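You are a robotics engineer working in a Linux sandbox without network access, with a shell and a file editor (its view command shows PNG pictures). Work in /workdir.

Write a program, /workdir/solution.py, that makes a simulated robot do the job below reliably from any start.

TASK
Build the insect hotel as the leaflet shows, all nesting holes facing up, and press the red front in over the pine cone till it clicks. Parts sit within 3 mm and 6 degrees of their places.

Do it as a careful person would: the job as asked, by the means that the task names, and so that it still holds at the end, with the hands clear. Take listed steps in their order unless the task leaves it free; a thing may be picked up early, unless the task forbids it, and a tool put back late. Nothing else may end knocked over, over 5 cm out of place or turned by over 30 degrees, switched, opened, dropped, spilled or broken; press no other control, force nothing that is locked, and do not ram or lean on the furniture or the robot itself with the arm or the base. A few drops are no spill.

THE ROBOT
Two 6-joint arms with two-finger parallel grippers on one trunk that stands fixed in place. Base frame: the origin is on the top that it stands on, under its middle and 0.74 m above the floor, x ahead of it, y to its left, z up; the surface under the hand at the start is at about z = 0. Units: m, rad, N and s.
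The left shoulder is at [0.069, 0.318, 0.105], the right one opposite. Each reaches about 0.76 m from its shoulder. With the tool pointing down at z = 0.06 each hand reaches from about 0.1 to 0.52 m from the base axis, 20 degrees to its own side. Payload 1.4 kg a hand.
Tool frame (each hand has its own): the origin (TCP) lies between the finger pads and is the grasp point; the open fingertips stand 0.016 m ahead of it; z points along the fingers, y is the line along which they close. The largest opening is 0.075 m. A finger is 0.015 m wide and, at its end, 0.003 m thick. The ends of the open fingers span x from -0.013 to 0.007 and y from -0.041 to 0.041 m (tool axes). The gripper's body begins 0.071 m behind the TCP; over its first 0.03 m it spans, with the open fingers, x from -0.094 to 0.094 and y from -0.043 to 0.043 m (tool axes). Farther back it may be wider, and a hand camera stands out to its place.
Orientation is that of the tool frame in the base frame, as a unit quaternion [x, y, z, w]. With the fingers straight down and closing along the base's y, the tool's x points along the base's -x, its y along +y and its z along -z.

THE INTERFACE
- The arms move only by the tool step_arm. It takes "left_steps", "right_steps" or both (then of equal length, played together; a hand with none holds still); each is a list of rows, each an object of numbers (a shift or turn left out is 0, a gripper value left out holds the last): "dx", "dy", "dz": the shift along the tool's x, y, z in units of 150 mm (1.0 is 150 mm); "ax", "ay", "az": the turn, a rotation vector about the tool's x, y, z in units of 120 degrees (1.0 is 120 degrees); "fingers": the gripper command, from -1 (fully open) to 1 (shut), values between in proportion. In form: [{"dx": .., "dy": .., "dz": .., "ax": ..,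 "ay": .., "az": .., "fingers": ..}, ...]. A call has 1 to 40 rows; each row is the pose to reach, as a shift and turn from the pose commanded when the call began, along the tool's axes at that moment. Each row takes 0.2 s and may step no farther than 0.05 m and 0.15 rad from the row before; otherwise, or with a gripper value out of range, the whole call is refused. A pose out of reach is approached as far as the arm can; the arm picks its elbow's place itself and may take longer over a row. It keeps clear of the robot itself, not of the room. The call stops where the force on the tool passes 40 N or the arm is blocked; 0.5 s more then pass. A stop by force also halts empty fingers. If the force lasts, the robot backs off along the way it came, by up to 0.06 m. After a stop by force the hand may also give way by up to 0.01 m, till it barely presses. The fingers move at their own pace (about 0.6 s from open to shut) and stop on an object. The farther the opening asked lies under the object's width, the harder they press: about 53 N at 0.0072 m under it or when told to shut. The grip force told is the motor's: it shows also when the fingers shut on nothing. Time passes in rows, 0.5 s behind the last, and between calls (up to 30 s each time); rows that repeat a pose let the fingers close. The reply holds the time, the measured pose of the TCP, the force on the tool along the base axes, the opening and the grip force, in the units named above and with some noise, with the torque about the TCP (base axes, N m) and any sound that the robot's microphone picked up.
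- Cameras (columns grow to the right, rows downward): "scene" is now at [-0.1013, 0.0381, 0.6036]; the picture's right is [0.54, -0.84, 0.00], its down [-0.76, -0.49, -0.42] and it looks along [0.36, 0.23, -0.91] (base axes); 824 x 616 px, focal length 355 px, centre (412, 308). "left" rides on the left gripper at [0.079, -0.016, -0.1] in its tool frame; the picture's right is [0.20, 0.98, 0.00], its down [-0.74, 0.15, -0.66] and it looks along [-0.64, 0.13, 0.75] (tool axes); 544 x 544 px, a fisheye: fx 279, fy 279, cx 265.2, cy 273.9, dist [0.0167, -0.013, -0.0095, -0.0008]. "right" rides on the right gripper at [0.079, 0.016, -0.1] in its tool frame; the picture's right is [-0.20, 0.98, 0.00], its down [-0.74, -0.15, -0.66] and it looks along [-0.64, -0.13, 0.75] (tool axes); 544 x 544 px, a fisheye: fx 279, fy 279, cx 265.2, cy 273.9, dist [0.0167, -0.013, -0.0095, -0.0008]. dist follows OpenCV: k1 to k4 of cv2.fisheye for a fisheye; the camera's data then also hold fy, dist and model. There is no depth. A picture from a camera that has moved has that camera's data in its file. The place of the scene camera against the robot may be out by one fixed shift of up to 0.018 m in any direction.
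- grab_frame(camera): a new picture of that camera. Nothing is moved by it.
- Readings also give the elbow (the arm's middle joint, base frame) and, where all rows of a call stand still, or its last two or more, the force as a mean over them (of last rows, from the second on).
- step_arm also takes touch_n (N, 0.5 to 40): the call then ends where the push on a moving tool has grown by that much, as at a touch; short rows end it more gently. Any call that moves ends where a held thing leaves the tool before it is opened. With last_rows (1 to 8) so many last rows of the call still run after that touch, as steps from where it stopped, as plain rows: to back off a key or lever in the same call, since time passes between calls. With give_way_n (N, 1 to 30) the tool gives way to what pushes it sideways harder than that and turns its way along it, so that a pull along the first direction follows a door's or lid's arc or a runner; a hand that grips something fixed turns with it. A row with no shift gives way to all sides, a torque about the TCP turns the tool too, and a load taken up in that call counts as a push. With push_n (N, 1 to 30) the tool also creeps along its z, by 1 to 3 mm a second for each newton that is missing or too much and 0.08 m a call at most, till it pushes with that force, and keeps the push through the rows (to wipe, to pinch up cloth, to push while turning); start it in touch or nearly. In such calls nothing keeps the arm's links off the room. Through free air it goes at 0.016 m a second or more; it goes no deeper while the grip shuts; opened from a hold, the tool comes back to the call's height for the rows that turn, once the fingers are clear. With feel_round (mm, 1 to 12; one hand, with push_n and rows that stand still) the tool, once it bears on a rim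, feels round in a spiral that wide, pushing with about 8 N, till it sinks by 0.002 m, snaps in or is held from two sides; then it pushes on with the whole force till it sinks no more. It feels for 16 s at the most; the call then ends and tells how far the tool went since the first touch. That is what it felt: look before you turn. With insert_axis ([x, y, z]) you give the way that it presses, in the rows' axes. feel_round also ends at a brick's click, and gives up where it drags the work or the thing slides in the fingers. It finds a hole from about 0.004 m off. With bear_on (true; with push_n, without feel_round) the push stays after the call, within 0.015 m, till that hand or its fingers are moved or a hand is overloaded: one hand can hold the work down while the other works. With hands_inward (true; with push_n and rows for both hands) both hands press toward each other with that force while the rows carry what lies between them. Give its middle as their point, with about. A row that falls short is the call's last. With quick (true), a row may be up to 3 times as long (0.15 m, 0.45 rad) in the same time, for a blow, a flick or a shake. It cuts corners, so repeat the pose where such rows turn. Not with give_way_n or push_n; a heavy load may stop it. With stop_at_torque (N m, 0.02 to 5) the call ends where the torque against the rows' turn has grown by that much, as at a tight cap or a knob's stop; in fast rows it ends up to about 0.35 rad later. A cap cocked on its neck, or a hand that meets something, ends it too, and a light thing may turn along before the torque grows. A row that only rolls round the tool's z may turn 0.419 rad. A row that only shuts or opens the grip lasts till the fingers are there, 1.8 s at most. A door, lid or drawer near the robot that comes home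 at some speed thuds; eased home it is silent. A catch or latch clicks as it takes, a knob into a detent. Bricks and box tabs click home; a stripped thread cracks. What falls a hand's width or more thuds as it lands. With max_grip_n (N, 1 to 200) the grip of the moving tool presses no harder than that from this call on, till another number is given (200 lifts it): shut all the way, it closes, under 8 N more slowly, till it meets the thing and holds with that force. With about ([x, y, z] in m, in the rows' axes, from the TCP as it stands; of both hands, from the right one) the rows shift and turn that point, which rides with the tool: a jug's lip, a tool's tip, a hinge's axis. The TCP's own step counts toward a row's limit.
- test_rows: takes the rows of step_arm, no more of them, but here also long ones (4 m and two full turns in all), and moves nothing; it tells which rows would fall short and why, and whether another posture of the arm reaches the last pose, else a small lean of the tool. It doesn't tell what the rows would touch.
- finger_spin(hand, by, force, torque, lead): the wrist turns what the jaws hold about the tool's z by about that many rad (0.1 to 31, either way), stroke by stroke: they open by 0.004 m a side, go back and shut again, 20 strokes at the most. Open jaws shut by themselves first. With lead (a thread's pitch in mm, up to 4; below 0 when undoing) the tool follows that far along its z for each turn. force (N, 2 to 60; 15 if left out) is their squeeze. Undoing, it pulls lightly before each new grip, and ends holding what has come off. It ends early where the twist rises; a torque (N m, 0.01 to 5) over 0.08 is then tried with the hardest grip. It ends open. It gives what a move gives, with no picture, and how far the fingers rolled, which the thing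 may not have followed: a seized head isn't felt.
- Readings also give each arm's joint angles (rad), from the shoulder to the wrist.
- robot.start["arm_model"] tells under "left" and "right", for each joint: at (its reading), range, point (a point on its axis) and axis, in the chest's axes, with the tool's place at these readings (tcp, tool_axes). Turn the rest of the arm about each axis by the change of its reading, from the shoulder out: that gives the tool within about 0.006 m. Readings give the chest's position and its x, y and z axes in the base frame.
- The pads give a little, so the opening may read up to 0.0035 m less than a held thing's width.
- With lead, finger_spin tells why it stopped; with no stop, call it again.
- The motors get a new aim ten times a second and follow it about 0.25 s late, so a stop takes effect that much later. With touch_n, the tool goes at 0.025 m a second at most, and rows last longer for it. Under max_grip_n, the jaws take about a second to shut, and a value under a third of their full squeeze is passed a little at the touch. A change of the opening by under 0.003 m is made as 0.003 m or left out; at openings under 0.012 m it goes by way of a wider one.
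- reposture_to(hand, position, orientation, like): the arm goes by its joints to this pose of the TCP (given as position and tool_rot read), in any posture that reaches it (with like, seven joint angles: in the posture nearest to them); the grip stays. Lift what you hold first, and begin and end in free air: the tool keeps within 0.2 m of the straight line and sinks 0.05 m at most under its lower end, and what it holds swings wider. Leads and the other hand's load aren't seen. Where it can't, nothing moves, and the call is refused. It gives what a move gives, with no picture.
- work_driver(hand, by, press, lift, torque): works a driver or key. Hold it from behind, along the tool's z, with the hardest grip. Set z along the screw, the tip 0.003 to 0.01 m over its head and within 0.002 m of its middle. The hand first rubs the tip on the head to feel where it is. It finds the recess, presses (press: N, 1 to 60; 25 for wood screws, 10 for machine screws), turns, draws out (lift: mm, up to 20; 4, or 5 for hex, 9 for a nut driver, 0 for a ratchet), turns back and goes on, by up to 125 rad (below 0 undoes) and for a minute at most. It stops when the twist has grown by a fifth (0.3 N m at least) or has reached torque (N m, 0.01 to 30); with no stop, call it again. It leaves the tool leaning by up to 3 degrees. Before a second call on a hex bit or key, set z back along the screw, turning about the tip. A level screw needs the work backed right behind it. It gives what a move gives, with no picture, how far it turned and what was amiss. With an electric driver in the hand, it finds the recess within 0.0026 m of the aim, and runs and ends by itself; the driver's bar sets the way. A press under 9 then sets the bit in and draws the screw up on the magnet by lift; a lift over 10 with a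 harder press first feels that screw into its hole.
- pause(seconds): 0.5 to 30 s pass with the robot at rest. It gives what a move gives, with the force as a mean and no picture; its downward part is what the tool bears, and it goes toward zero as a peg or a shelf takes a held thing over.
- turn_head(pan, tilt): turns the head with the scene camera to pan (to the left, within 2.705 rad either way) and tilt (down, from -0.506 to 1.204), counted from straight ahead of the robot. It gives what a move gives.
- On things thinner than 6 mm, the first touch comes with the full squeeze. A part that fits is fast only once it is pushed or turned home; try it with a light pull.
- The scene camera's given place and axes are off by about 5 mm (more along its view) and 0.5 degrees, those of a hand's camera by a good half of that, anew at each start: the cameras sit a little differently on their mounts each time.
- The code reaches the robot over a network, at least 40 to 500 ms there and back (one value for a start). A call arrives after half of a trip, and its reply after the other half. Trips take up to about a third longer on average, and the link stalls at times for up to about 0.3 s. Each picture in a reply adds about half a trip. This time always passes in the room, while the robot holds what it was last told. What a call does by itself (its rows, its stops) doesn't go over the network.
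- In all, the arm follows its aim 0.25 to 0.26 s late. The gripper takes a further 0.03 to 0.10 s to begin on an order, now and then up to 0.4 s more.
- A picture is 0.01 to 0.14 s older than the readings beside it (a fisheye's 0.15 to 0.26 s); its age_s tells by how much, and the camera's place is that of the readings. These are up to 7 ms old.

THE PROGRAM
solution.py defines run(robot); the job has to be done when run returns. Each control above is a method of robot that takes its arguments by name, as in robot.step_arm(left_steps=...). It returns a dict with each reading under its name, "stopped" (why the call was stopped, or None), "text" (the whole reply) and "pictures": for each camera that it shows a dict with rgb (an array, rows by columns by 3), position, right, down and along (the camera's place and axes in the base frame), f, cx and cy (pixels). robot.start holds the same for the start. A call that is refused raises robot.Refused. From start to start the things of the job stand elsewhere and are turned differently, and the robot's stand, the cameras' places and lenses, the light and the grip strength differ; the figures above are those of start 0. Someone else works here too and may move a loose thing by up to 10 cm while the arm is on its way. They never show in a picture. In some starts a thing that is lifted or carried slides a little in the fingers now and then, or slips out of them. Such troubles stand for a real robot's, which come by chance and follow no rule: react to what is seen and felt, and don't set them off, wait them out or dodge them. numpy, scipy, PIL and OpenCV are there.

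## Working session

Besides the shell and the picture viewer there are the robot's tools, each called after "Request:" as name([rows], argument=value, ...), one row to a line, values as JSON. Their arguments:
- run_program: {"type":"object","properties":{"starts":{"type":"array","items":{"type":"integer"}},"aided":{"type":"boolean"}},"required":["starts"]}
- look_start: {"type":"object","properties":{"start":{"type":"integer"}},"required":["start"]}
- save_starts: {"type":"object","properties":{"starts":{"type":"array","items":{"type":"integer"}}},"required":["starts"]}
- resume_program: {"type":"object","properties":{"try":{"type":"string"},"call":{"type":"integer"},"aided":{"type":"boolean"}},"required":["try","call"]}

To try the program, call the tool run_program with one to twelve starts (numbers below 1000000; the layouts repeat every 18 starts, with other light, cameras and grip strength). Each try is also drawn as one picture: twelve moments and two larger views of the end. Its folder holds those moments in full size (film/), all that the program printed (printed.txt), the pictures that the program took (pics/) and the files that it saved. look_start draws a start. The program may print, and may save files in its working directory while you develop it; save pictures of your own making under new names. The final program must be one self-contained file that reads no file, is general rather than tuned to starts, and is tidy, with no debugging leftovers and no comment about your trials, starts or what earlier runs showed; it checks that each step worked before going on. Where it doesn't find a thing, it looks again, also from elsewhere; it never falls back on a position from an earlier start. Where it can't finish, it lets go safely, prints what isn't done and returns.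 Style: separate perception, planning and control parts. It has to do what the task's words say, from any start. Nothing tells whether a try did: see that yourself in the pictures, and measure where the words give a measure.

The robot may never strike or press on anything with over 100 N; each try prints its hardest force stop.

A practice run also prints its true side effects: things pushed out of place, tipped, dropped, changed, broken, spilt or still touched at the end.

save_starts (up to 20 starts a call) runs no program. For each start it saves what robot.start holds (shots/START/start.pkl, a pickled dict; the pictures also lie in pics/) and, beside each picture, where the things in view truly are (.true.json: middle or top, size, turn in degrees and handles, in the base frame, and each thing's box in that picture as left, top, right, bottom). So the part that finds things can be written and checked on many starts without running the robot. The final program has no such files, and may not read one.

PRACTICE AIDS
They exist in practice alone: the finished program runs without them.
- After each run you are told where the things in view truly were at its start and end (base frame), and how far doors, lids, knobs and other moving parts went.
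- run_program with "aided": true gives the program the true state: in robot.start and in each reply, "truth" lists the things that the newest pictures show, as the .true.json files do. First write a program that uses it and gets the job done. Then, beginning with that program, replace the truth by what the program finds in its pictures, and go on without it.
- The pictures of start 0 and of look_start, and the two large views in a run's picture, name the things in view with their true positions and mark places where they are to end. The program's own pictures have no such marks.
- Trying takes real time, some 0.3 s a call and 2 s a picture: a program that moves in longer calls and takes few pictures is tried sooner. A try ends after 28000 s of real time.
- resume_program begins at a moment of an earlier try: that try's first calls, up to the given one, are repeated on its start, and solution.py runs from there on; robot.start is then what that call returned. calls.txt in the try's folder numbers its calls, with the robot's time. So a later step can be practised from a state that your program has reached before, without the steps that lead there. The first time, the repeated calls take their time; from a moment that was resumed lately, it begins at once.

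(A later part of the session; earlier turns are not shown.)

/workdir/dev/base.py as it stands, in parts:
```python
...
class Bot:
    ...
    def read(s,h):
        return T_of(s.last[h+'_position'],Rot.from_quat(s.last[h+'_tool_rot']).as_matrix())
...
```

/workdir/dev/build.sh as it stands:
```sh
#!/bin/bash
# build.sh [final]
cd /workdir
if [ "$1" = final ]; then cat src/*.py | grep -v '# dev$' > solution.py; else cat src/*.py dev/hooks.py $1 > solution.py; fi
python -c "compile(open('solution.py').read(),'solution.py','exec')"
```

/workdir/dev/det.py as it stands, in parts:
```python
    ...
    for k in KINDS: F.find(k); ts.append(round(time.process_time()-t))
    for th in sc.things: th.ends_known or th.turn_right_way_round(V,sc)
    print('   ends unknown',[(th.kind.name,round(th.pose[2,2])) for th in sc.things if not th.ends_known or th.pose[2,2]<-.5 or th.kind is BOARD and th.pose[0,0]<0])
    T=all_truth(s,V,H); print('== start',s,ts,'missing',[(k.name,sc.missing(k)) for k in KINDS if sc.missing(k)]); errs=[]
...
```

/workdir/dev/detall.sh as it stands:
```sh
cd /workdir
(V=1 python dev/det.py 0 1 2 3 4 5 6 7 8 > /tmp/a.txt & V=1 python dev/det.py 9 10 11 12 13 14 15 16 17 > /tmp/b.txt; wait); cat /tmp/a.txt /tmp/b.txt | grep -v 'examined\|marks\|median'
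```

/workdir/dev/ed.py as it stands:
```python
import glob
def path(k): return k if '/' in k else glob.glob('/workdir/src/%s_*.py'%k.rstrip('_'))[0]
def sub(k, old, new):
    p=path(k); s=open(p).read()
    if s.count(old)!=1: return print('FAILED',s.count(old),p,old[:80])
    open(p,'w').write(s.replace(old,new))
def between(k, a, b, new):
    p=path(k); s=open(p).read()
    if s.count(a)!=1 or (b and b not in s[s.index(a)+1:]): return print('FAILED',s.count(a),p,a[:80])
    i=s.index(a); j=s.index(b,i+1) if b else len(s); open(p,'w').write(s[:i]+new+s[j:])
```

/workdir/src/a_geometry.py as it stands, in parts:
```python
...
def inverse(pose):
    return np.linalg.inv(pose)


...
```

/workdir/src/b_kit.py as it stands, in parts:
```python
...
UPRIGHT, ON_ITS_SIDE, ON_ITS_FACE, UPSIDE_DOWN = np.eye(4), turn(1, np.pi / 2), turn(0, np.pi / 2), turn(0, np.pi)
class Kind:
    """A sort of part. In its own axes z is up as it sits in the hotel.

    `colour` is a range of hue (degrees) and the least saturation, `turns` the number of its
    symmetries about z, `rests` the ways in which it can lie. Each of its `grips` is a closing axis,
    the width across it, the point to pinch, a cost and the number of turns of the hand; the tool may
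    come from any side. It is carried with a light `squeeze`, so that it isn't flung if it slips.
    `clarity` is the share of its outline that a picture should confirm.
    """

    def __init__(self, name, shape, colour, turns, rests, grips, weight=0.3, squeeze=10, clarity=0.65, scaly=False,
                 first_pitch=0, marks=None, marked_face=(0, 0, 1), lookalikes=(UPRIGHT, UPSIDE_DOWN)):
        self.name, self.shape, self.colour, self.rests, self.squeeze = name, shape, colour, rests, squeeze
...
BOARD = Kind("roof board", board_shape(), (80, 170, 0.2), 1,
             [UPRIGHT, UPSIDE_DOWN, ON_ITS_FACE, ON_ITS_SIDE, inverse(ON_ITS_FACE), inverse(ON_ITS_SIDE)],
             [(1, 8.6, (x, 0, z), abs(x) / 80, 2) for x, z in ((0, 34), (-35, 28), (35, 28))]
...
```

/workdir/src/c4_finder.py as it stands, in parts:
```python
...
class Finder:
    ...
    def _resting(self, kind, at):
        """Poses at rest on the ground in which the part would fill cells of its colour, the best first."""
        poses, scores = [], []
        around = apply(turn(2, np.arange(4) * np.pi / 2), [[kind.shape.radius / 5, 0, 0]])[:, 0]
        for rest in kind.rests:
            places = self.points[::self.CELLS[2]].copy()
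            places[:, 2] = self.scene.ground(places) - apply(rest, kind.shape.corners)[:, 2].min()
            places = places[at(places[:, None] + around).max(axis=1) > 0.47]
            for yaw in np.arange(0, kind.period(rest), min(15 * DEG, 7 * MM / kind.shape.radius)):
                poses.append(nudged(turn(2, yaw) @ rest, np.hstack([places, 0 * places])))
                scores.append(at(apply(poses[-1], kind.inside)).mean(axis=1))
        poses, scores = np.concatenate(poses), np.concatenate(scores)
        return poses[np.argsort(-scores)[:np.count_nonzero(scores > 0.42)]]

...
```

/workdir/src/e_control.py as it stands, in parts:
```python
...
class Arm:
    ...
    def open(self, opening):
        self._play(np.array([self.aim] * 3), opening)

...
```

```bash
cd /workdir; sed -i 's/th.ends_known or th.turn_right/th.kind.marks and th.turn_right/; s/if not th.ends_known or th.pose/if th.kind.marks and not th.ends_known or th.pose/' dev/det.py; bash dev/detall.sh | sed 's/bamboo //g; s/roof //g; s/drilled //g' | tr -d "'" | paste - - | cut -c1-190; grep -h "examined pine" /tmp/a.txt /tmp/b.txt | wc -l; grep -ah "examined pine" runs/024_start*/log.txt | awk '{p=$(NF-1)/0.65; if(p>1)p=1; s=$NF/0.9; if(s>1)s=1; m=$(NF-2)*p*s; if (m>0.33 && m<0.5) print $6,$7,$8,int(m*100)}' | sort | awk 'NR%3==0' | head -30 | paste - - - - -
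```

```text
   ends unknown [(board, 1), (tube, 0)]	== start 0 [3, 14, 15, 19, 23, 23, 27, 30, 35] missing [(tube, 1)]
   ends unknown [(board, 1), (tube, 0), (tube, 0), (tube, 0)]	== start 1 [3, 12, 13, 16, 24, 24, 29, 31, 34] missing []
   ends unknown [(board, 1), (board, 1)]	== start 2 [4, 7, 7, 9, 15, 16, 20, 22, 28] missing []
   ends unknown []	== start 3 [3, 16, 17, 21, 28, 28, 32, 34, 35] missing [(board, 1)]
   ends unknown [(board, 1), (tube, 0)]	== start 4 [4, 16, 16, 19, 23, 24, 27, 29, 30] missing [(board, 1)]
   ends unknown [(board, 1), (nesting brick, 0), (tube, 0), (tube, 0), (tube, 0), (block, 0)]	== start 5 [4, 15, 15, 17, 25, 26, 31, 33, 33] missing [(board, 1)]
   ends unknown [(board, 1), (tube, 0), (tube, 0)]	== start 6 [2, 14, 15, 16, 20, 20, 24, 25, 28] missing []
   ends unknown [(board, 1), (tube, 0), (tube, 0)]	== start 7 [4, 16, 17, 19, 25, 34, 37, 40, 40] missing [(board, 1), (tube, 1)]
   ends unknown [(board, 1), (tube, 0)]	== start 8 [2, 14, 15, 18, 26, 26, 31, 33, 33] missing [(board, 1)]
   ends unknown [(board, 1), (board, 1), (block, 0)]	== start 9 [5, 10, 11, 13, 19, 28, 34, 37, 38] missing []
   ends unknown [(board, 1), (tube, 0), (tube, 0)]	== start 10 [4, 14, 15, 17, 19, 20, 25, 27, 28] missing [(board, 1)]
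   ends unknown [(board, 1), (tube, 0), (tube, 0), (tube, 0), (tube, 0)]	== start 11 [4, 14, 15, 16, 19, 28, 34, 35, 36] missing [(board, 1)]
   ends unknown [(nesting brick, 0), (tube, 0), (tube, 0)]	== start 12 [4, 17, 17, 19, 25, 26, 31, 33, 34] missing [(board, 1)]
   ends unknown []	== start 13 [3, 15, 15, 19, 26, 27, 35, 37, 41] missing [(board, 1)]
   ends unknown [(board, 1), (tube, 0)]	== start 14 [6, 17, 17, 20, 26, 35, 40, 42, 42] missing [(board, 1)]
   ends unknown [(board, 1), (board, 1), (tube, 0)]	== start 15 [4, 14, 15, 18, 21, 21, 27, 29, 34] missing []
   ends unknown [(board, 1), (tube, 0), (tube, 0), (block, 0)]	== start 16 [3, 15, 17, 18, 23, 23, 28, 29, 35] missing [(board, 1)]
   ends unknown [(board, 1)]	== start 17 [3, 12, 13, 16, 21, 21, 25, 27, 27] missing []
63
<144.2 117.1 20.6 39	<145.0 117.9 20.6 47	<146.5 233.8 21.1 49	<178.1 212.5 20.6 38	<184.0 195.8 20.5 44
<189.4 191.9 20.3 34	<190.7 215.2 19.2 33	<190.8 214.1 20.5 35	<191.5 213.3 20.4 48	<193.9 211.6 22.5 43
<196.9 212.5 19.0 33	<199.5 209.5 18.6 38	<200.2 218.3 22.3 40	<200.6 207.1 22.8 38	<201.2 211.0 19.2 41
<202.2 207.5 20.7 34	<22.8 847.5 20.5 39	<23.4 850.4 20.6 42	<238.5 -385.7 20.6 45	<242.7 -4.7 31.9 47
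<242.9 -4.6 32.3 47	<243.1 -4.1 32.1 48	<266.2 -515.7 19.3 48	<336.4 -329.9 34.5 42	<347.7 -401.0 32.0 40
<351.7 -343.0 32.3 43	<356.8 -231.4 34.5 45	<409.0 690.4 21.5 49	<424.1 -331.6 31.2 39	<430.0 -344.3 32.7 49
```

```bash
cd /workdir; cat > /tmp/e.py <<'E'
exec(open('/workdir/dev/ed.py').read())
sub('b','''[UPRIGHT, UPSIDE_DOWN, ON_ITS_FACE, ON_ITS_SIDE, inverse(ON_ITS_FACE), inverse(ON_ITS_SIDE)]''','''[UPRIGHT, ON_ITS_FACE, inverse(ON_ITS_FACE), ON_ITS_SIDE, inverse(ON_ITS_SIDE), UPSIDE_DOWN]''')
sub('b','''`rests` the ways in which it can lie. Each''','''`rests` the ways it can lie, the likely ones first. Each''')
sub('c4','''        for rest in kind.rests:
            places''','''        for rest in kind.rests[:3]:
            places''')
sub('c4','''kind.inside)).mean(axis=1))
''','''kind.inside)).mean(axis=1) * (1.06 if rest is UPRIGHT else 1))
''')
E
python /tmp/e.py; bash dev/detall.sh | grep -v "ends unk" | grep -v "missing \[\]" | cut -c1-150; cat /tmp/a.txt /tmp/b.txt | awk '/examined roof/{b++} /examined pine/{c++} /examined long/{l++} /examined short/{s++} /examined reed/{r++} /== start/{printf "%s: b%d l%d s%d r%d c%d | ",$3,b,l,s,r,c; b=c=l=s=r=0}'
```

```text
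== start 7 [4, 5, 7, 8, 13, 22, 26, 29, 30] missing [('bamboo tube', 1)]
== start 12 [4, 5, 10, 11, 15, 15, 19, 21, 22] missing [('nesting brick', 1)]
0: b8 l1 s1 r1 c9 | 1: b2 l2 s4 r1 c5 | 2: b2 l1 s2 r1 c9 | 3: b2 l1 s3 r1 c1 | 4: b2 l1 s2 r1 c1 | 5: b2 l1 s4 r1 c1 | 6: b2 l1 s2 r1 c5 | 7: b2 l1 s3 r10 c1 | 8: b2 l1 s4 r1 c1 | 9: b2 l1 s3 r10 c1 | 10: b10 l1 s1 r1 c1 | 11: b2 l1 s1 r10 c1 | 12: b2 l1 s2 r1 c1 | 13: b2 l1 s3 r1 c8 | 14: b2 l1 s3 r10 c1 | 15: b3 l1 s1 r1 c8 | 16: b2 l1 s2 r1 c1 | 17: b2 l1 s1 r1 c1 | 
```

```bash
cd /workdir; awk '/== start 11/{p=1} /== start 12/{p=0} p' /tmp/b.txt | grep "examined nest" | head -4; sed -i 's/(1.06 if rest is UPRIGHT else 1))/(1.06 if kind is BOARD and rest is UPRIGHT else 1))/' src/c4_finder.py; V=1 python dev/det.py 12 | grep "examined nest\|== " | cut -c1-150 | head -4; awk 'length>130' src/*.py | grep -v "# dev$" | cut -c1-60
```

```text
  examined nesting brick <144.9 -240.4 33.8 yaw170.8 lean0.3,-0.2> 0.286 0.927 0.9
  examined nesting brick <153.7 -237.2 34.4 yaw150.1 lean0.0,-0.1> 0.202 0.9 0.888
  examined nesting brick <152.5 -233.0 33.7 yaw67.9 lean-0.0,-0.1> 0.253 0.925 0.864
  examined nesting brick <145.5 -240.0 34.0 yaw172.0 lean0.2,-0.1> 0.277 0.938 0.905
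  examined nesting brick <151.8 -242.0 23.7 yaw-169.5 lean-78.3,11.6 LYING> 0.764 0.916 0.981
== start 12 [4, 5, 6, 7, 14, 15, 19, 21, 21] missing []
        chosen = spread_out(postures * [2, 1, 1, 1, 1.5, 0.7
                fit = max(fit, search(kind.shape, pose, view
```

```bash
cd /workdir; dev/build.sh; (timeout 560 python dev/mock.py 5 > /tmp/m5.txt 2>&1 & timeout 560 python dev/mock.py 12 > /tmp/m12.txt 2>&1; wait); tail -n 4 /tmp/m5.txt /tmp/m12.txt | cut -c1-200; grep -h -E "MISHAP|GIVEN|Trace|MISPL|end cpu" /tmp/mock/m_start{5,12}/log.txt | cut -c1-120 | head
```

```text
==> /tmp/m5.txt <==
mock 5 calls 576 cpu 215 bad [(11, 4), (12, 3)] mishaps 0 hits 6

==> /tmp/m12.txt <==
mock 12 calls 565 cpu 185 bad [(11, 3), (13, 3)] mishaps 2 hits 6
 576  214 end cpu 216 MB 579
 272   84 MISHAP no plan for nesting brick
 457  157 MISHAP a part isn't where it was
 565  184 end cpu 186 MB 413
```

```bash
cd /workdir; grep -h "end cpu" runs/022_start*/log.txt | paste - - - - -; free -m | head -3; cp -r src bak/src_run025; dev/build.sh
```

```text
 615 2035 end cpu 208 MB 588	 501 1687 end cpu 157 MB 611	 547 1804 end cpu 193 MB 595	 574 1935 end cpu 232 MB 522	 867 2636 end cpu 259 MB 690
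 644 2140 end cpu 270 MB 585	 531 1751 end cpu 153 MB 624	 856 2825 end cpu 333 MB 580	 578 1878 end cpu 173 MB 617	 462 1541 end cpu 121 MB 631
               total        used        free      shared  buff/cache   available
Mem:            3984         347        3541          13         365        3637
Swap:              0           0           0
```

Request:
run_program(starts=[72,73,74,75,76,77,78,79,80,81], aided=true)

```text
start 72: the program ran to its end; ended at 1447 s after 568 calls; force stops 0; side effects: none; picture: runs/025_start72/film.png
truly, at the start (base frame, m): short divider middle [0.35, 0.105, 0.038], turned 0.0 degrees; long divider middle [0.35, 0.045, 0.038], turned 0.0 degrees; bamboo tube middle [0.161, 0.562, 0.046], turned -135.0 degrees; bamboo tube middle [0.102, 0.595, 0.034], turned -171.0 degrees; bamboo tube middle [0.122, 0.463, 0.034], turned 95.0 degrees; bamboo tube middle [0.146, 0.385, 0.034], turned -48.0 degrees; bamboo tube middle [0.3, 0.649, 0.046], turned -177.0 degrees; bamboo tube middle [0.375, 0.716, 0.012], turned 179.0 degrees; bamboo tube middle [0.255, 0.5, 0.046], turned -150.0 degrees; bamboo tube middle [0.255, 0.44, 0.046], turned -100.0 degrees; drilled block middle [0.136, 0.174, 0.034], turned 155.0 degrees; drilled block middle [0.109, 0.046, 0.034], turned 7.0 degrees; drilled block middle [0.202, -0.01, 0.046], turned -90.0 degrees; nesting brick middle [0.134, -0.141, 0.034], turned 88.0 degrees; reed bundle middle [0.335, 0.44, 0.046], turned -90.0 degrees; pine cone middle [0.408, 0.445, 0.033], turned -90.0 degrees
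truly, at the end (base frame, m): short divider middle [0.246, 0.27, 0.046], turned 0.0 degrees; long divider middle [0.246, 0.27, 0.046], turned -90.0 degrees; bamboo tube middle [0.204, 0.311, 0.054], turned -124.0 degrees; bamboo tube middle [0.205, 0.287, 0.054], turned 134.0 degrees; bamboo tube middle [0.228, 0.311, 0.054], turned 102.0 degrees; bamboo tube middle [0.263, 0.206, 0.054], turned -83.0 degrees; bamboo tube middle [0.229, 0.287, 0.054], turned 177.0 degrees; bamboo tube middle [0.286, 0.203, 0.054], turned -116.0 degrees; bamboo tube middle [0.229, 0.337, 0.054], turned 157.0 degrees; bamboo tube middle [0.204, 0.337, 0.054], turned 130.0 degrees; drilled block middle [0.217, 0.254, 0.054], turned 90.0 degrees; drilled block middle [0.216, 0.228, 0.054], turned 90.0 degrees; drilled block middle [0.216, 0.203, 0.054], turned -90.0 degrees; nesting brick middle [0.276, 0.312, 0.054], turned -90.0 degrees; reed bundle middle [0.276, 0.242, 0.054], turned -117.0 degrees; roof board middle [0.353, 0.324, 0.052], turned -45.0 degrees

start 73: the program ran to its end; ended at 1741 s after 639 calls; force stops 0; side effects: none; picture: runs/025_start73/film.png
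truly, at the start (base frame, m): short divider middle [0.4, 0.055, 0.038], turned 0.0 degrees; long divider middle [0.4, -0.005, 0.038], turned 0.0 degrees; bamboo tube middle [0.164, 0.567, 0.034], turned 38.0 degrees; bamboo tube middle [0.233, 0.613, 0.046], turned 91.0 degrees; bamboo tube middle [0.164, 0.478, 0.012], turned 90.0 degrees; bamboo tube middle [0.17, 0.422, 0.012], turned -88.0 degrees; bamboo tube middle [0.342, 0.611, 0.046], turned -37.0 degrees; bamboo tube middle [0.533, 0.525, 0.012], turned 90.0 degrees; bamboo tube middle [0.305, 0.45, 0.046], turned -150.0 degrees; bamboo tube middle [0.288, 0.082, 0.046], turned 119.0 degrees; drilled block middle [0.145, 0.121, 0.034], turned -174.0 degrees; drilled block middle [0.176, 0.2, 0.034], turned -41.0 degrees; drilled block middle [0.158, -0.019, 0.034], turned -170.0 degrees; nesting brick middle [0.244, -0.166, 0.046], turned 66.0 degrees; reed bundle middle [0.367, 0.363, 0.046], turned -137.0 degrees; pine cone middle [0.444, 0.356, 0.033], turned -112.0 degrees
truly, at the end (base frame, m): short divider middle [0.295, 0.22, 0.046], turned 0.0 degrees; long divider middle [0.295, 0.219, 0.046], turned -90.0 degrees; bamboo tube middle [0.278, 0.237, 0.054], turned -35.0 degrees; bamboo tube middle [0.253, 0.287, 0.054], turned 62.0 degrees; bamboo tube middle [0.276, 0.262, 0.054], turned 130.0 degrees; bamboo tube middle [0.311, 0.152, 0.054], turned -94.0 degrees; bamboo tube middle [0.252, 0.263, 0.054], turned -124.0 degrees; bamboo tube middle [0.337, 0.152, 0.054], turned 154.0 degrees; bamboo tube middle [0.253, 0.237, 0.054], turned -173.0 degrees; bamboo tube middle [0.279, 0.287, 0.054], turned -152.0 degrees; drilled block middle [0.265, 0.203, 0.054], turned -91.0 degrees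; drilled block middle [0.264, 0.177, 0.054], turned 90.0 degrees; drilled block middle [0.265, 0.153, 0.054], turned -90.0 degrees; nesting brick middle [0.325, 0.261, 0.054], turned 90.0 degrees; reed bundle middle [0.324, 0.191, 0.054], turned 174.0 degrees; roof board middle [0.402, 0.165, 0.053], turned -136.0 degrees

start 74: the program ran to its end; ended at 1460 s after 557 calls; force stops 0; side effects: none; picture: runs/025_start74/film.png
truly, at the start (base frame, m): short divider middle [0.4, -0.145, 0.038], turned 0.0 degrees; long divider middle [0.4, -0.205, 0.038], turned 0.0 degrees; bamboo tube middle [0.257, 0.412, 0.046], turned 51.0 degrees; bamboo tube middle [0.189, 0.415, 0.034], turned -8.0 degrees; bamboo tube middle [0.174, 0.2, 0.034], turned 145.0 degrees; bamboo tube middle [0.173, 0.28, 0.034], turned 15.0 degrees; bamboo tube middle [0.489, 0.289, 0.046], turned 45.0 degrees; bamboo tube middle [0.305, 0.31, 0.046], turned 160.0 degrees; bamboo tube middle [0.401, 0.256, 0.046], turned 26.0 degrees; bamboo tube middle [0.305, 0.19, 0.046], turned -100.0 degrees; drilled block middle [0.163, -0.123, 0.034], turned 162.0 degrees; drilled block middle [0.162, -0.026, 0.034], turned 11.0 degrees; drilled block middle [0.188, -0.197, 0.034], turned -26.0 degrees; nesting brick middle [0.218, -0.398, 0.042], turned 86.0 degrees; reed bundle middle [0.379, 0.158, 0.046], turned -77.0 degrees; pine cone middle [0.458, 0.195, 0.033], turned -90.0 degrees
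truly, at the end (base frame, m): short divider middle [0.295, 0.021, 0.046], turned 0.0 degrees; long divider middle [0.295, 0.021, 0.046], turned 90.0 degrees; bamboo tube middle [0.254, 0.038, 0.054], turned 50.0 degrees; bamboo tube middle [0.315, -0.046, 0.054], turned 175.0 degrees; bamboo tube middle [0.253, 0.064, 0.054], turned 28.0 degrees; bamboo tube middle [0.338, -0.047, 0.054], turned -124.0 degrees; bamboo tube middle [0.277, 0.061, 0.054], turned 3.0 degrees; bamboo tube middle [0.279, 0.037, 0.054], turned 82.0 degrees; bamboo tube middle [0.253, 0.088, 0.054], turned 72.0 degrees; bamboo tube middle [0.279, 0.087, 0.054], turned 113.0 degrees; drilled block middle [0.265, -0.022, 0.054], turned 90.0 degrees; drilled block middle [0.265, -0.046, 0.054], turned -90.0 degrees; drilled block middle [0.266, 0.002, 0.054], turned 90.0 degrees; nesting brick middle [0.325, 0.063, 0.054], turned -90.0 degrees; reed bundle middle [0.324, -0.008, 0.054], turned 128.0 degrees; roof board middle [0.403, -0.034, 0.053], turned -135.0 degrees

start 75: the program ran to its end; ended at 1328 s after 473 calls; force stops 0; side effects: none; picture: runs/025_start75/film.png
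truly, at the start (base frame, m): short divider middle [0.4, -0.145, 0.038], turned 0.0 degrees; long divider middle [0.4, -0.205, 0.038], turned 0.0 degrees; bamboo tube middle [0.164, 0.316, 0.034], turned -5.0 degrees; bamboo tube middle [0.193, 0.013, 0.034], turned -16.0 degrees; bamboo tube middle [0.173, 0.107, 0.034], turned -147.0 degrees; bamboo tube middle [0.375, 0.435, 0.034], turned 80.0 degrees; bamboo tube middle [0.332, 0.417, 0.046], turned -77.0 degrees; bamboo tube middle [0.339, 0.249, 0.046], turned -88.0 degrees; bamboo tube middle [0.305, 0.19, 0.046], turned -100.0 degrees; drilled block middle [0.269, -0.129, 0.046], turned -5.0 degrees; drilled block middle [0.175, -0.068, 0.034], turned -159.0 degrees; drilled block middle [0.172, -0.143, 0.034], turned -96.0 degrees; nesting brick middle [0.215, -0.27, 0.046], turned 56.0 degrees; reed bundle middle [0.385, 0.19, 0.046], turned -90.0 degrees; pine cone middle [0.469, 0.187, 0.033], turned 16.0 degrees; roof board middle [0.4, -0.274, 0.052], turned 0.0 degrees
truly, at the end (base frame, m): short divider middle [0.295, 0.019, 0.046], turned 0.0 degrees; long divider middle [0.295, 0.019, 0.046], turned 90.0 degrees; bamboo tube middle [0.311, -0.046, 0.054], turned -170.0 degrees; bamboo tube middle [0.335, -0.048, 0.054], turned -2.0 degrees; bamboo tube middle [0.279, 0.086, 0.054], turned 19.0 degrees; bamboo tube middle [0.278, 0.036, 0.054], turned -53.0 degrees; bamboo tube middle [0.253, 0.063, 0.054], turned -12.0 degrees; bamboo tube middle [0.278, 0.062, 0.054], turned -124.0 degrees; bamboo tube middle [0.253, 0.036, 0.054], turned -158.0 degrees; bamboo tube middle [0.254, 0.086, 0.054], turned -18.0 degrees; drilled block middle [0.265, -0.023, 0.054], turned 90.0 degrees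; drilled block middle [0.264, -0.047, 0.054], turned -90.0 degrees; drilled block middle [0.265, 0.001, 0.054], turned -89.0 degrees; nesting brick middle [0.325, 0.062, 0.054], turned 90.0 degrees; reed bundle middle [0.323, -0.009, 0.054], turned -63.0 degrees; roof board middle [0.403, 0.071, 0.053], turned -45.0 degrees

start 76: the program ran to its end; ended at 3394 s after 984 calls; force stops 0; side effects: none; picture: runs/025_start76/film.png
truly, at the start (base frame, m): short divider middle [0.4, -0.045, 0.038], turned 0.0 degrees; long divider middle [0.4, -0.105, 0.038], turned 0.0 degrees; bamboo tube middle [0.197, 0.483, 0.034], turned -164.0 degrees; bamboo tube middle [0.15, 0.121, 0.034], turned 101.0 degrees; bamboo tube middle [0.188, 0.211, 0.034], turned 52.0 degrees; bamboo tube middle [0.488, 0.388, 0.046], turned -5.0 degrees; bamboo tube middle [0.404, 0.563, 0.012], turned 0.0 degrees; bamboo tube middle [0.357, 0.378, 0.046], turned 179.0 degrees; bamboo tube middle [0.305, 0.29, 0.046], turned -100.0 degrees; drilled block middle [0.168, -0.11, 0.034], turned 103.0 degrees; drilled block middle [0.18, 0.062, 0.039], turned 110.0 degrees; drilled block middle [0.257, -0.115, 0.046], turned -10.0 degrees; nesting brick middle [0.181, -0.223, 0.041], turned -10.0 degrees; reed bundle middle [0.376, 0.267, 0.046], turned 29.0 degrees; pine cone middle [0.458, 0.295, 0.033], turned -90.0 degrees; roof board middle [0.4, -0.174, 0.052], turned 0.0 degrees
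truly, at the end (base frame, m): short divider middle [0.3, 0.155, 0.046], turned 1.0 degrees; long divider middle [0.3, 0.155, 0.046], turned 91.0 degrees; bamboo tube middle [0.28, 0.221, 0.054], turned 29.0 degrees; bamboo tube middle [0.317, 0.089, 0.054], turned -77.0 degrees; bamboo tube middle [0.28, 0.197, 0.054], turned 118.0 degrees; bamboo tube middle [0.283, 0.172, 0.054], turned -5.0 degrees; bamboo tube middle [0.257, 0.171, 0.054], turned 0.0 degrees; bamboo tube middle [0.342, 0.088, 0.054], turned -54.0 degrees; bamboo tube middle [0.256, 0.196, 0.054], turned 12.0 degrees; bamboo tube middle [0.256, 0.221, 0.054], turned -92.0 degrees; drilled block middle [0.271, 0.111, 0.054], turned 91.0 degrees; drilled block middle [0.271, 0.087, 0.054], turned -89.0 degrees; drilled block middle [0.271, 0.137, 0.054], turned -89.0 degrees; nesting brick middle [0.329, 0.197, 0.054], turned 91.0 degrees; reed bundle middle [0.33, 0.126, 0.054], turned -55.0 degrees; roof board middle [0.32, -0.343, 0.008], turned 1.0 degrees
Stopped: no roof board is to be found within reach. Not put in: roof board, roof board.

start 77: the program ran to its end; ended at 2173 s after 717 calls; force stops 0; side effects: none; picture: runs/025_start77/film.png
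truly, at the start (base frame, m): short divider middle [0.4, -0.145, 0.038], turned 0.0 degrees; long divider middle [0.4, -0.205, 0.038], turned 0.0 degrees; bamboo tube middle [0.165, 0.315, 0.012], turned -90.0 degrees; bamboo tube middle [0.15, 0.097, 0.034], turned -106.0 degrees; bamboo tube middle [0.173, 0.153, 0.012], turned 91.0 degrees; bamboo tube middle [0.301, 0.463, 0.012], turned -179.0 degrees; bamboo tube middle [0.305, 0.31, 0.046], turned 160.0 degrees; bamboo tube middle [0.305, 0.25, 0.046], turned -150.0 degrees; bamboo tube middle [0.305, 0.19, 0.046], turned -100.0 degrees; drilled block middle [0.166, -0.027, 0.034], turned 60.0 degrees; drilled block middle [0.165, -0.207, 0.025], turned 93.0 degrees; drilled block middle [0.145, 0.044, 0.034], turned 104.0 degrees; nesting brick middle [0.243, -0.44, 0.025], turned 11.0 degrees; reed bundle middle [0.375, 0.199, 0.046], turned -172.0 degrees; pine cone middle [0.458, 0.195, 0.033], turned -90.0 degrees; roof board middle [0.4, -0.274, 0.052], turned 0.0 degrees
truly, at the end (base frame, m): short divider middle [0.295, 0.021, 0.046], turned 0.0 degrees; long divider middle [0.295, 0.02, 0.046], turned 90.0 degrees; bamboo tube middle [0.252, 0.062, 0.054], turned -122.0 degrees; bamboo tube middle [0.336, -0.046, 0.054], turned 8.0 degrees; bamboo tube middle [0.276, 0.088, 0.054], turned -79.0 degrees; bamboo tube middle [0.312, -0.044, 0.054], turned 32.0 degrees; bamboo tube middle [0.276, 0.064, 0.054], turned -1.0 degrees; bamboo tube middle [0.252, 0.037, 0.054], turned -134.0 degrees; bamboo tube middle [0.278, 0.037, 0.054], turned 150.0 degrees; bamboo tube middle [0.252, 0.087, 0.054], turned -157.0 degrees; drilled block middle [0.264, -0.047, 0.054], turned 90.0 degrees; drilled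 block middle [0.265, 0.003, 0.054], turned -90.0 degrees; drilled block middle [0.265, -0.022, 0.054], turned 90.0 degrees; nesting brick middle [0.324, 0.062, 0.054], turned -90.0 degrees; reed bundle middle [0.324, -0.008, 0.054], turned 95.0 degrees; roof board middle [0.402, 0.074, 0.053], turned -45.0 degrees

start 78: the program ran to its end; ended at 2670 s after 944 calls; force stops 0; side effects: none; picture: runs/025_start78/film.png
truly, at the start (base frame, m): short divider middle [0.4, -0.345, 0.038], turned 0.0 degrees; long divider middle [0.4, -0.405, 0.038], turned 0.0 degrees; bamboo tube middle [0.166, 0.201, 0.012], turned 91.0 degrees; bamboo tube middle [0.193, 0.147, 0.034], turned 140.0 degrees; bamboo tube middle [0.172, 0.067, 0.012], turned -86.0 degrees; bamboo tube middle [0.145, -0.079, 0.034], turned 90.0 degrees; bamboo tube middle [0.298, 0.218, 0.046], turned 97.0 degrees; bamboo tube middle [0.393, 0.123, 0.046], turned -161.0 degrees; bamboo tube middle [0.403, 0.071, 0.046], turned 84.0 degrees; bamboo tube middle [0.305, -0.01, 0.046], turned -100.0 degrees; drilled block middle [0.278, -0.381, 0.046], turned 52.0 degrees; drilled block middle [0.165, -0.46, 0.034], turned 33.0 degrees; drilled block middle [0.189, -0.169, 0.034], turned -170.0 degrees; nesting brick middle [0.217, -0.575, 0.046], turned 168.0 degrees; reed bundle middle [0.387, 0.003, 0.046], turned 82.0 degrees; pine cone middle [0.461, 0.019, 0.033], turned 91.0 degrees
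truly, at the end (base frame, m): short divider middle [0.295, -0.181, 0.046], turned -1.0 degrees; long divider middle [0.295, -0.181, 0.046], turned 89.0 degrees; bamboo tube middle [0.336, -0.248, 0.054], turned -108.0 degrees; bamboo tube middle [0.253, -0.114, 0.054], turned 119.0 degrees; bamboo tube middle [0.311, -0.249, 0.054], turned 123.0 degrees; bamboo tube middle [0.276, -0.138, 0.054], turned -67.0 degrees; bamboo tube middle [0.252, -0.139, 0.054], turned 11.0 degrees; bamboo tube middle [0.253, -0.164, 0.054], turned 148.0 degrees; bamboo tube middle [0.278, -0.164, 0.054], turned 12.0 degrees; bamboo tube middle [0.279, -0.114, 0.054], turned -169.0 degrees; drilled block middle [0.264, -0.224, 0.054], turned 90.0 degrees; drilled block middle [0.265, -0.199, 0.054], turned 90.0 degrees; drilled block middle [0.265, -0.248, 0.054], turned 90.0 degrees; nesting brick middle [0.325, -0.139, 0.054], turned -90.0 degrees; reed bundle middle [0.326, -0.21, 0.054], turned 90.0 degrees; roof board middle [0.403, -0.129, 0.052], turned -46.0 degrees
Stopped: every try with the roof board went wrong. Not put in: roof board.

start 79: the program ran to its end; ended at 1263 s after 499 calls; force stops 0; side effects: none; picture: runs/025_start79/film.png
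truly, at the start (base frame, m): short divider middle [0.4, 0.055, 0.038], turned 0.0 degrees; long divider middle [0.4, -0.005, 0.038], turned 0.0 degrees; bamboo tube middle [0.245, 0.57, 0.046], turned -90.0 degrees; bamboo tube middle [0.189, 0.577, 0.034], turned 83.0 degrees; bamboo tube middle [0.212, 0.361, 0.046], turned -50.0 degrees; bamboo tube middle [0.158, 0.432, 0.034], turned 146.0 degrees; bamboo tube middle [0.277, 0.664, 0.012], turned -177.0 degrees; bamboo tube middle [0.536, 0.557, 0.012], turned -90.0 degrees; bamboo tube middle [0.288, 0.344, 0.046], turned 21.0 degrees; bamboo tube middle [0.305, 0.39, 0.046], turned -100.0 degrees; drilled block middle [0.154, 0.213, 0.034], turned 153.0 degrees; drilled block middle [0.248, 0.057, 0.046], turned -111.0 degrees; drilled block middle [0.161, 0.077, 0.034], turned 140.0 degrees; nesting brick middle [0.174, -0.08, 0.04], turned -132.0 degrees; reed bundle middle [0.373, 0.364, 0.046], turned -122.0 degrees; pine cone middle [0.458, 0.395, 0.033], turned -90.0 degrees
truly, at the end (base frame, m): short divider middle [0.294, 0.219, 0.046], turned 0.0 degrees; long divider middle [0.294, 0.219, 0.046], turned -90.0 degrees; bamboo tube middle [0.276, 0.237, 0.054], turned 90.0 degrees; bamboo tube middle [0.251, 0.26, 0.054], turned -76.0 degrees; bamboo tube middle [0.278, 0.286, 0.054], turned 11.0 degrees; bamboo tube middle [0.275, 0.263, 0.054], turned 142.0 degrees; bamboo tube middle [0.311, 0.152, 0.054], turned -147.0 degrees; bamboo tube middle [0.337, 0.152, 0.054], turned -86.0 degrees; bamboo tube middle [0.251, 0.236, 0.054], turned -14.0 degrees; bamboo tube middle [0.251, 0.285, 0.054], turned 153.0 degrees; drilled block middle [0.264, 0.201, 0.054], turned -90.0 degrees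; drilled block middle [0.264, 0.152, 0.054], turned -90.0 degrees; drilled block middle [0.264, 0.176, 0.054], turned -90.0 degrees; nesting brick middle [0.324, 0.261, 0.054], turned -91.0 degrees; reed bundle middle [0.323, 0.191, 0.054], turned -116.0 degrees; roof board middle [0.401, 0.272, 0.053], turned -45.0 degrees

start 80: the program ran to its end; ended at 1607 s after 542 calls; force stops 0; side effects: none; picture: runs/025_start80/film.png
truly, at the start (base frame, m): short divider middle [0.4, -0.045, 0.038], turned 0.0 degrees; long divider middle [0.4, -0.105, 0.038], turned 0.0 degrees; bamboo tube middle [0.145, 0.446, 0.034], turned 9.0 degrees; bamboo tube middle [0.224, 0.508, 0.046], turned 1.0 degrees; bamboo tube middle [0.196, 0.371, 0.034], turned -157.0 degrees; bamboo tube middle [0.162, 0.235, 0.012], turned -92.0 degrees; bamboo tube middle [0.286, 0.504, 0.046], turned -15.0 degrees; bamboo tube middle [0.375, 0.518, 0.046], turned 165.0 degrees; bamboo tube middle [0.305, 0.35, 0.046], turned -150.0 degrees; bamboo tube middle [0.305, 0.29, 0.046], turned -100.0 degrees; drilled block middle [0.17, 0.115, 0.034], turned -149.0 degrees; drilled block middle [0.16, 0.017, 0.034], turned -15.0 degrees; drilled block middle [0.179, -0.06, 0.034], turned -33.0 degrees; nesting brick middle [0.257, -0.178, 0.046], turned -94.0 degrees; reed bundle middle [0.385, 0.29, 0.046], turned -90.0 degrees; pine cone middle [0.477, 0.309, 0.033], turned 56.0 degrees
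truly, at the end (base frame, m): short divider middle [0.294, 0.12, 0.046], turned 0.0 degrees; long divider middle [0.294, 0.119, 0.046], turned 90.0 degrees; bamboo tube middle [0.31, 0.054, 0.054], turned -170.0 degrees; bamboo tube middle [0.251, 0.162, 0.054], turned -173.0 degrees; bamboo tube middle [0.276, 0.136, 0.054], turned 75.0 degrees; bamboo tube middle [0.335, 0.053, 0.054], turned 164.0 degrees; bamboo tube middle [0.252, 0.186, 0.054], turned -129.0 degrees; bamboo tube middle [0.275, 0.162, 0.054], turned 139.0 degrees; bamboo tube middle [0.251, 0.136, 0.054], turned -166.0 degrees; bamboo tube middle [0.277, 0.186, 0.054], turned -68.0 degrees; drilled block middle [0.264, 0.077, 0.054], turned -90.0 degrees; drilled block middle [0.264, 0.101, 0.054], turned -89.0 degrees; drilled block middle [0.264, 0.052, 0.054], turned -90.0 degrees; nesting brick middle [0.324, 0.162, 0.054], turned -90.0 degrees; reed bundle middle [0.323, 0.09, 0.054], turned -106.0 degrees; roof board middle [0.401, 0.066, 0.053], turned -135.0 degrees

start 81: the program ran to its end; ended at 1543 s after 565 calls; force stops 0; side effects: none; picture: runs/025_start81/film.png
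truly, at the start (base frame, m): short divider middle [0.4, -0.145, 0.038], turned 0.0 degrees; long divider middle [0.4, -0.205, 0.038], turned 0.0 degrees; bamboo tube middle [0.162, 0.331, 0.034], turned -35.0 degrees; bamboo tube middle [0.184, 0.417, 0.034], turned 123.0 degrees; bamboo tube middle [0.181, 0.127, 0.034], turned 43.0 degrees; bamboo tube middle [0.15, 0.051, 0.034], turned -150.0 degrees; bamboo tube middle [0.337, 0.417, 0.046], turned -172.0 degrees; bamboo tube middle [0.34, 0.323, 0.046], turned -129.0 degrees; bamboo tube middle [0.305, 0.25, 0.046], turned -150.0 degrees; bamboo tube middle [0.305, 0.19, 0.046], turned -100.0 degrees; drilled block middle [0.156, 0.197, 0.012], turned 98.0 degrees; drilled block middle [0.173, -0.258, 0.034], turned 57.0 degrees; drilled block middle [0.182, -0.06, 0.034], turned 7.0 degrees; nesting brick middle [0.213, -0.377, 0.046], turned 161.0 degrees; reed bundle middle [0.369, 0.157, 0.046], turned -38.0 degrees; pine cone middle [0.458, 0.195, 0.033], turned -90.0 degrees
truly, at the end (base frame, m): short divider middle [0.294, 0.019, 0.046], turned 0.0 degrees; long divider middle [0.294, 0.019, 0.046], turned 90.0 degrees; bamboo tube middle [0.337, -0.048, 0.054], turned -26.0 degrees; bamboo tube middle [0.253, 0.061, 0.054], turned -79.0 degrees; bamboo tube middle [0.252, 0.086, 0.054], turned 172.0 degrees; bamboo tube middle [0.311, -0.047, 0.054], turned -169.0 degrees; bamboo tube middle [0.277, 0.062, 0.054], turned 170.0 degrees; bamboo tube middle [0.253, 0.036, 0.054], turned -159.0 degrees; bamboo tube middle [0.278, 0.086, 0.054], turned 164.0 degrees; bamboo tube middle [0.278, 0.036, 0.054], turned -35.0 degrees; drilled block middle [0.265, 0.001, 0.054], turned -90.0 degrees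; drilled block middle [0.264, -0.024, 0.054], turned -90.0 degrees; drilled block middle [0.264, -0.048, 0.054], turned 90.0 degrees; nesting brick middle [0.325, 0.061, 0.054], turned -91.0 degrees; reed bundle middle [0.325, -0.009, 0.054], turned 39.0 degrees; roof board middle [0.402, 0.072, 0.053], turned -46.0 degrees
Stopped: no roof board is to be found within reach. Not put in: roof board.
```

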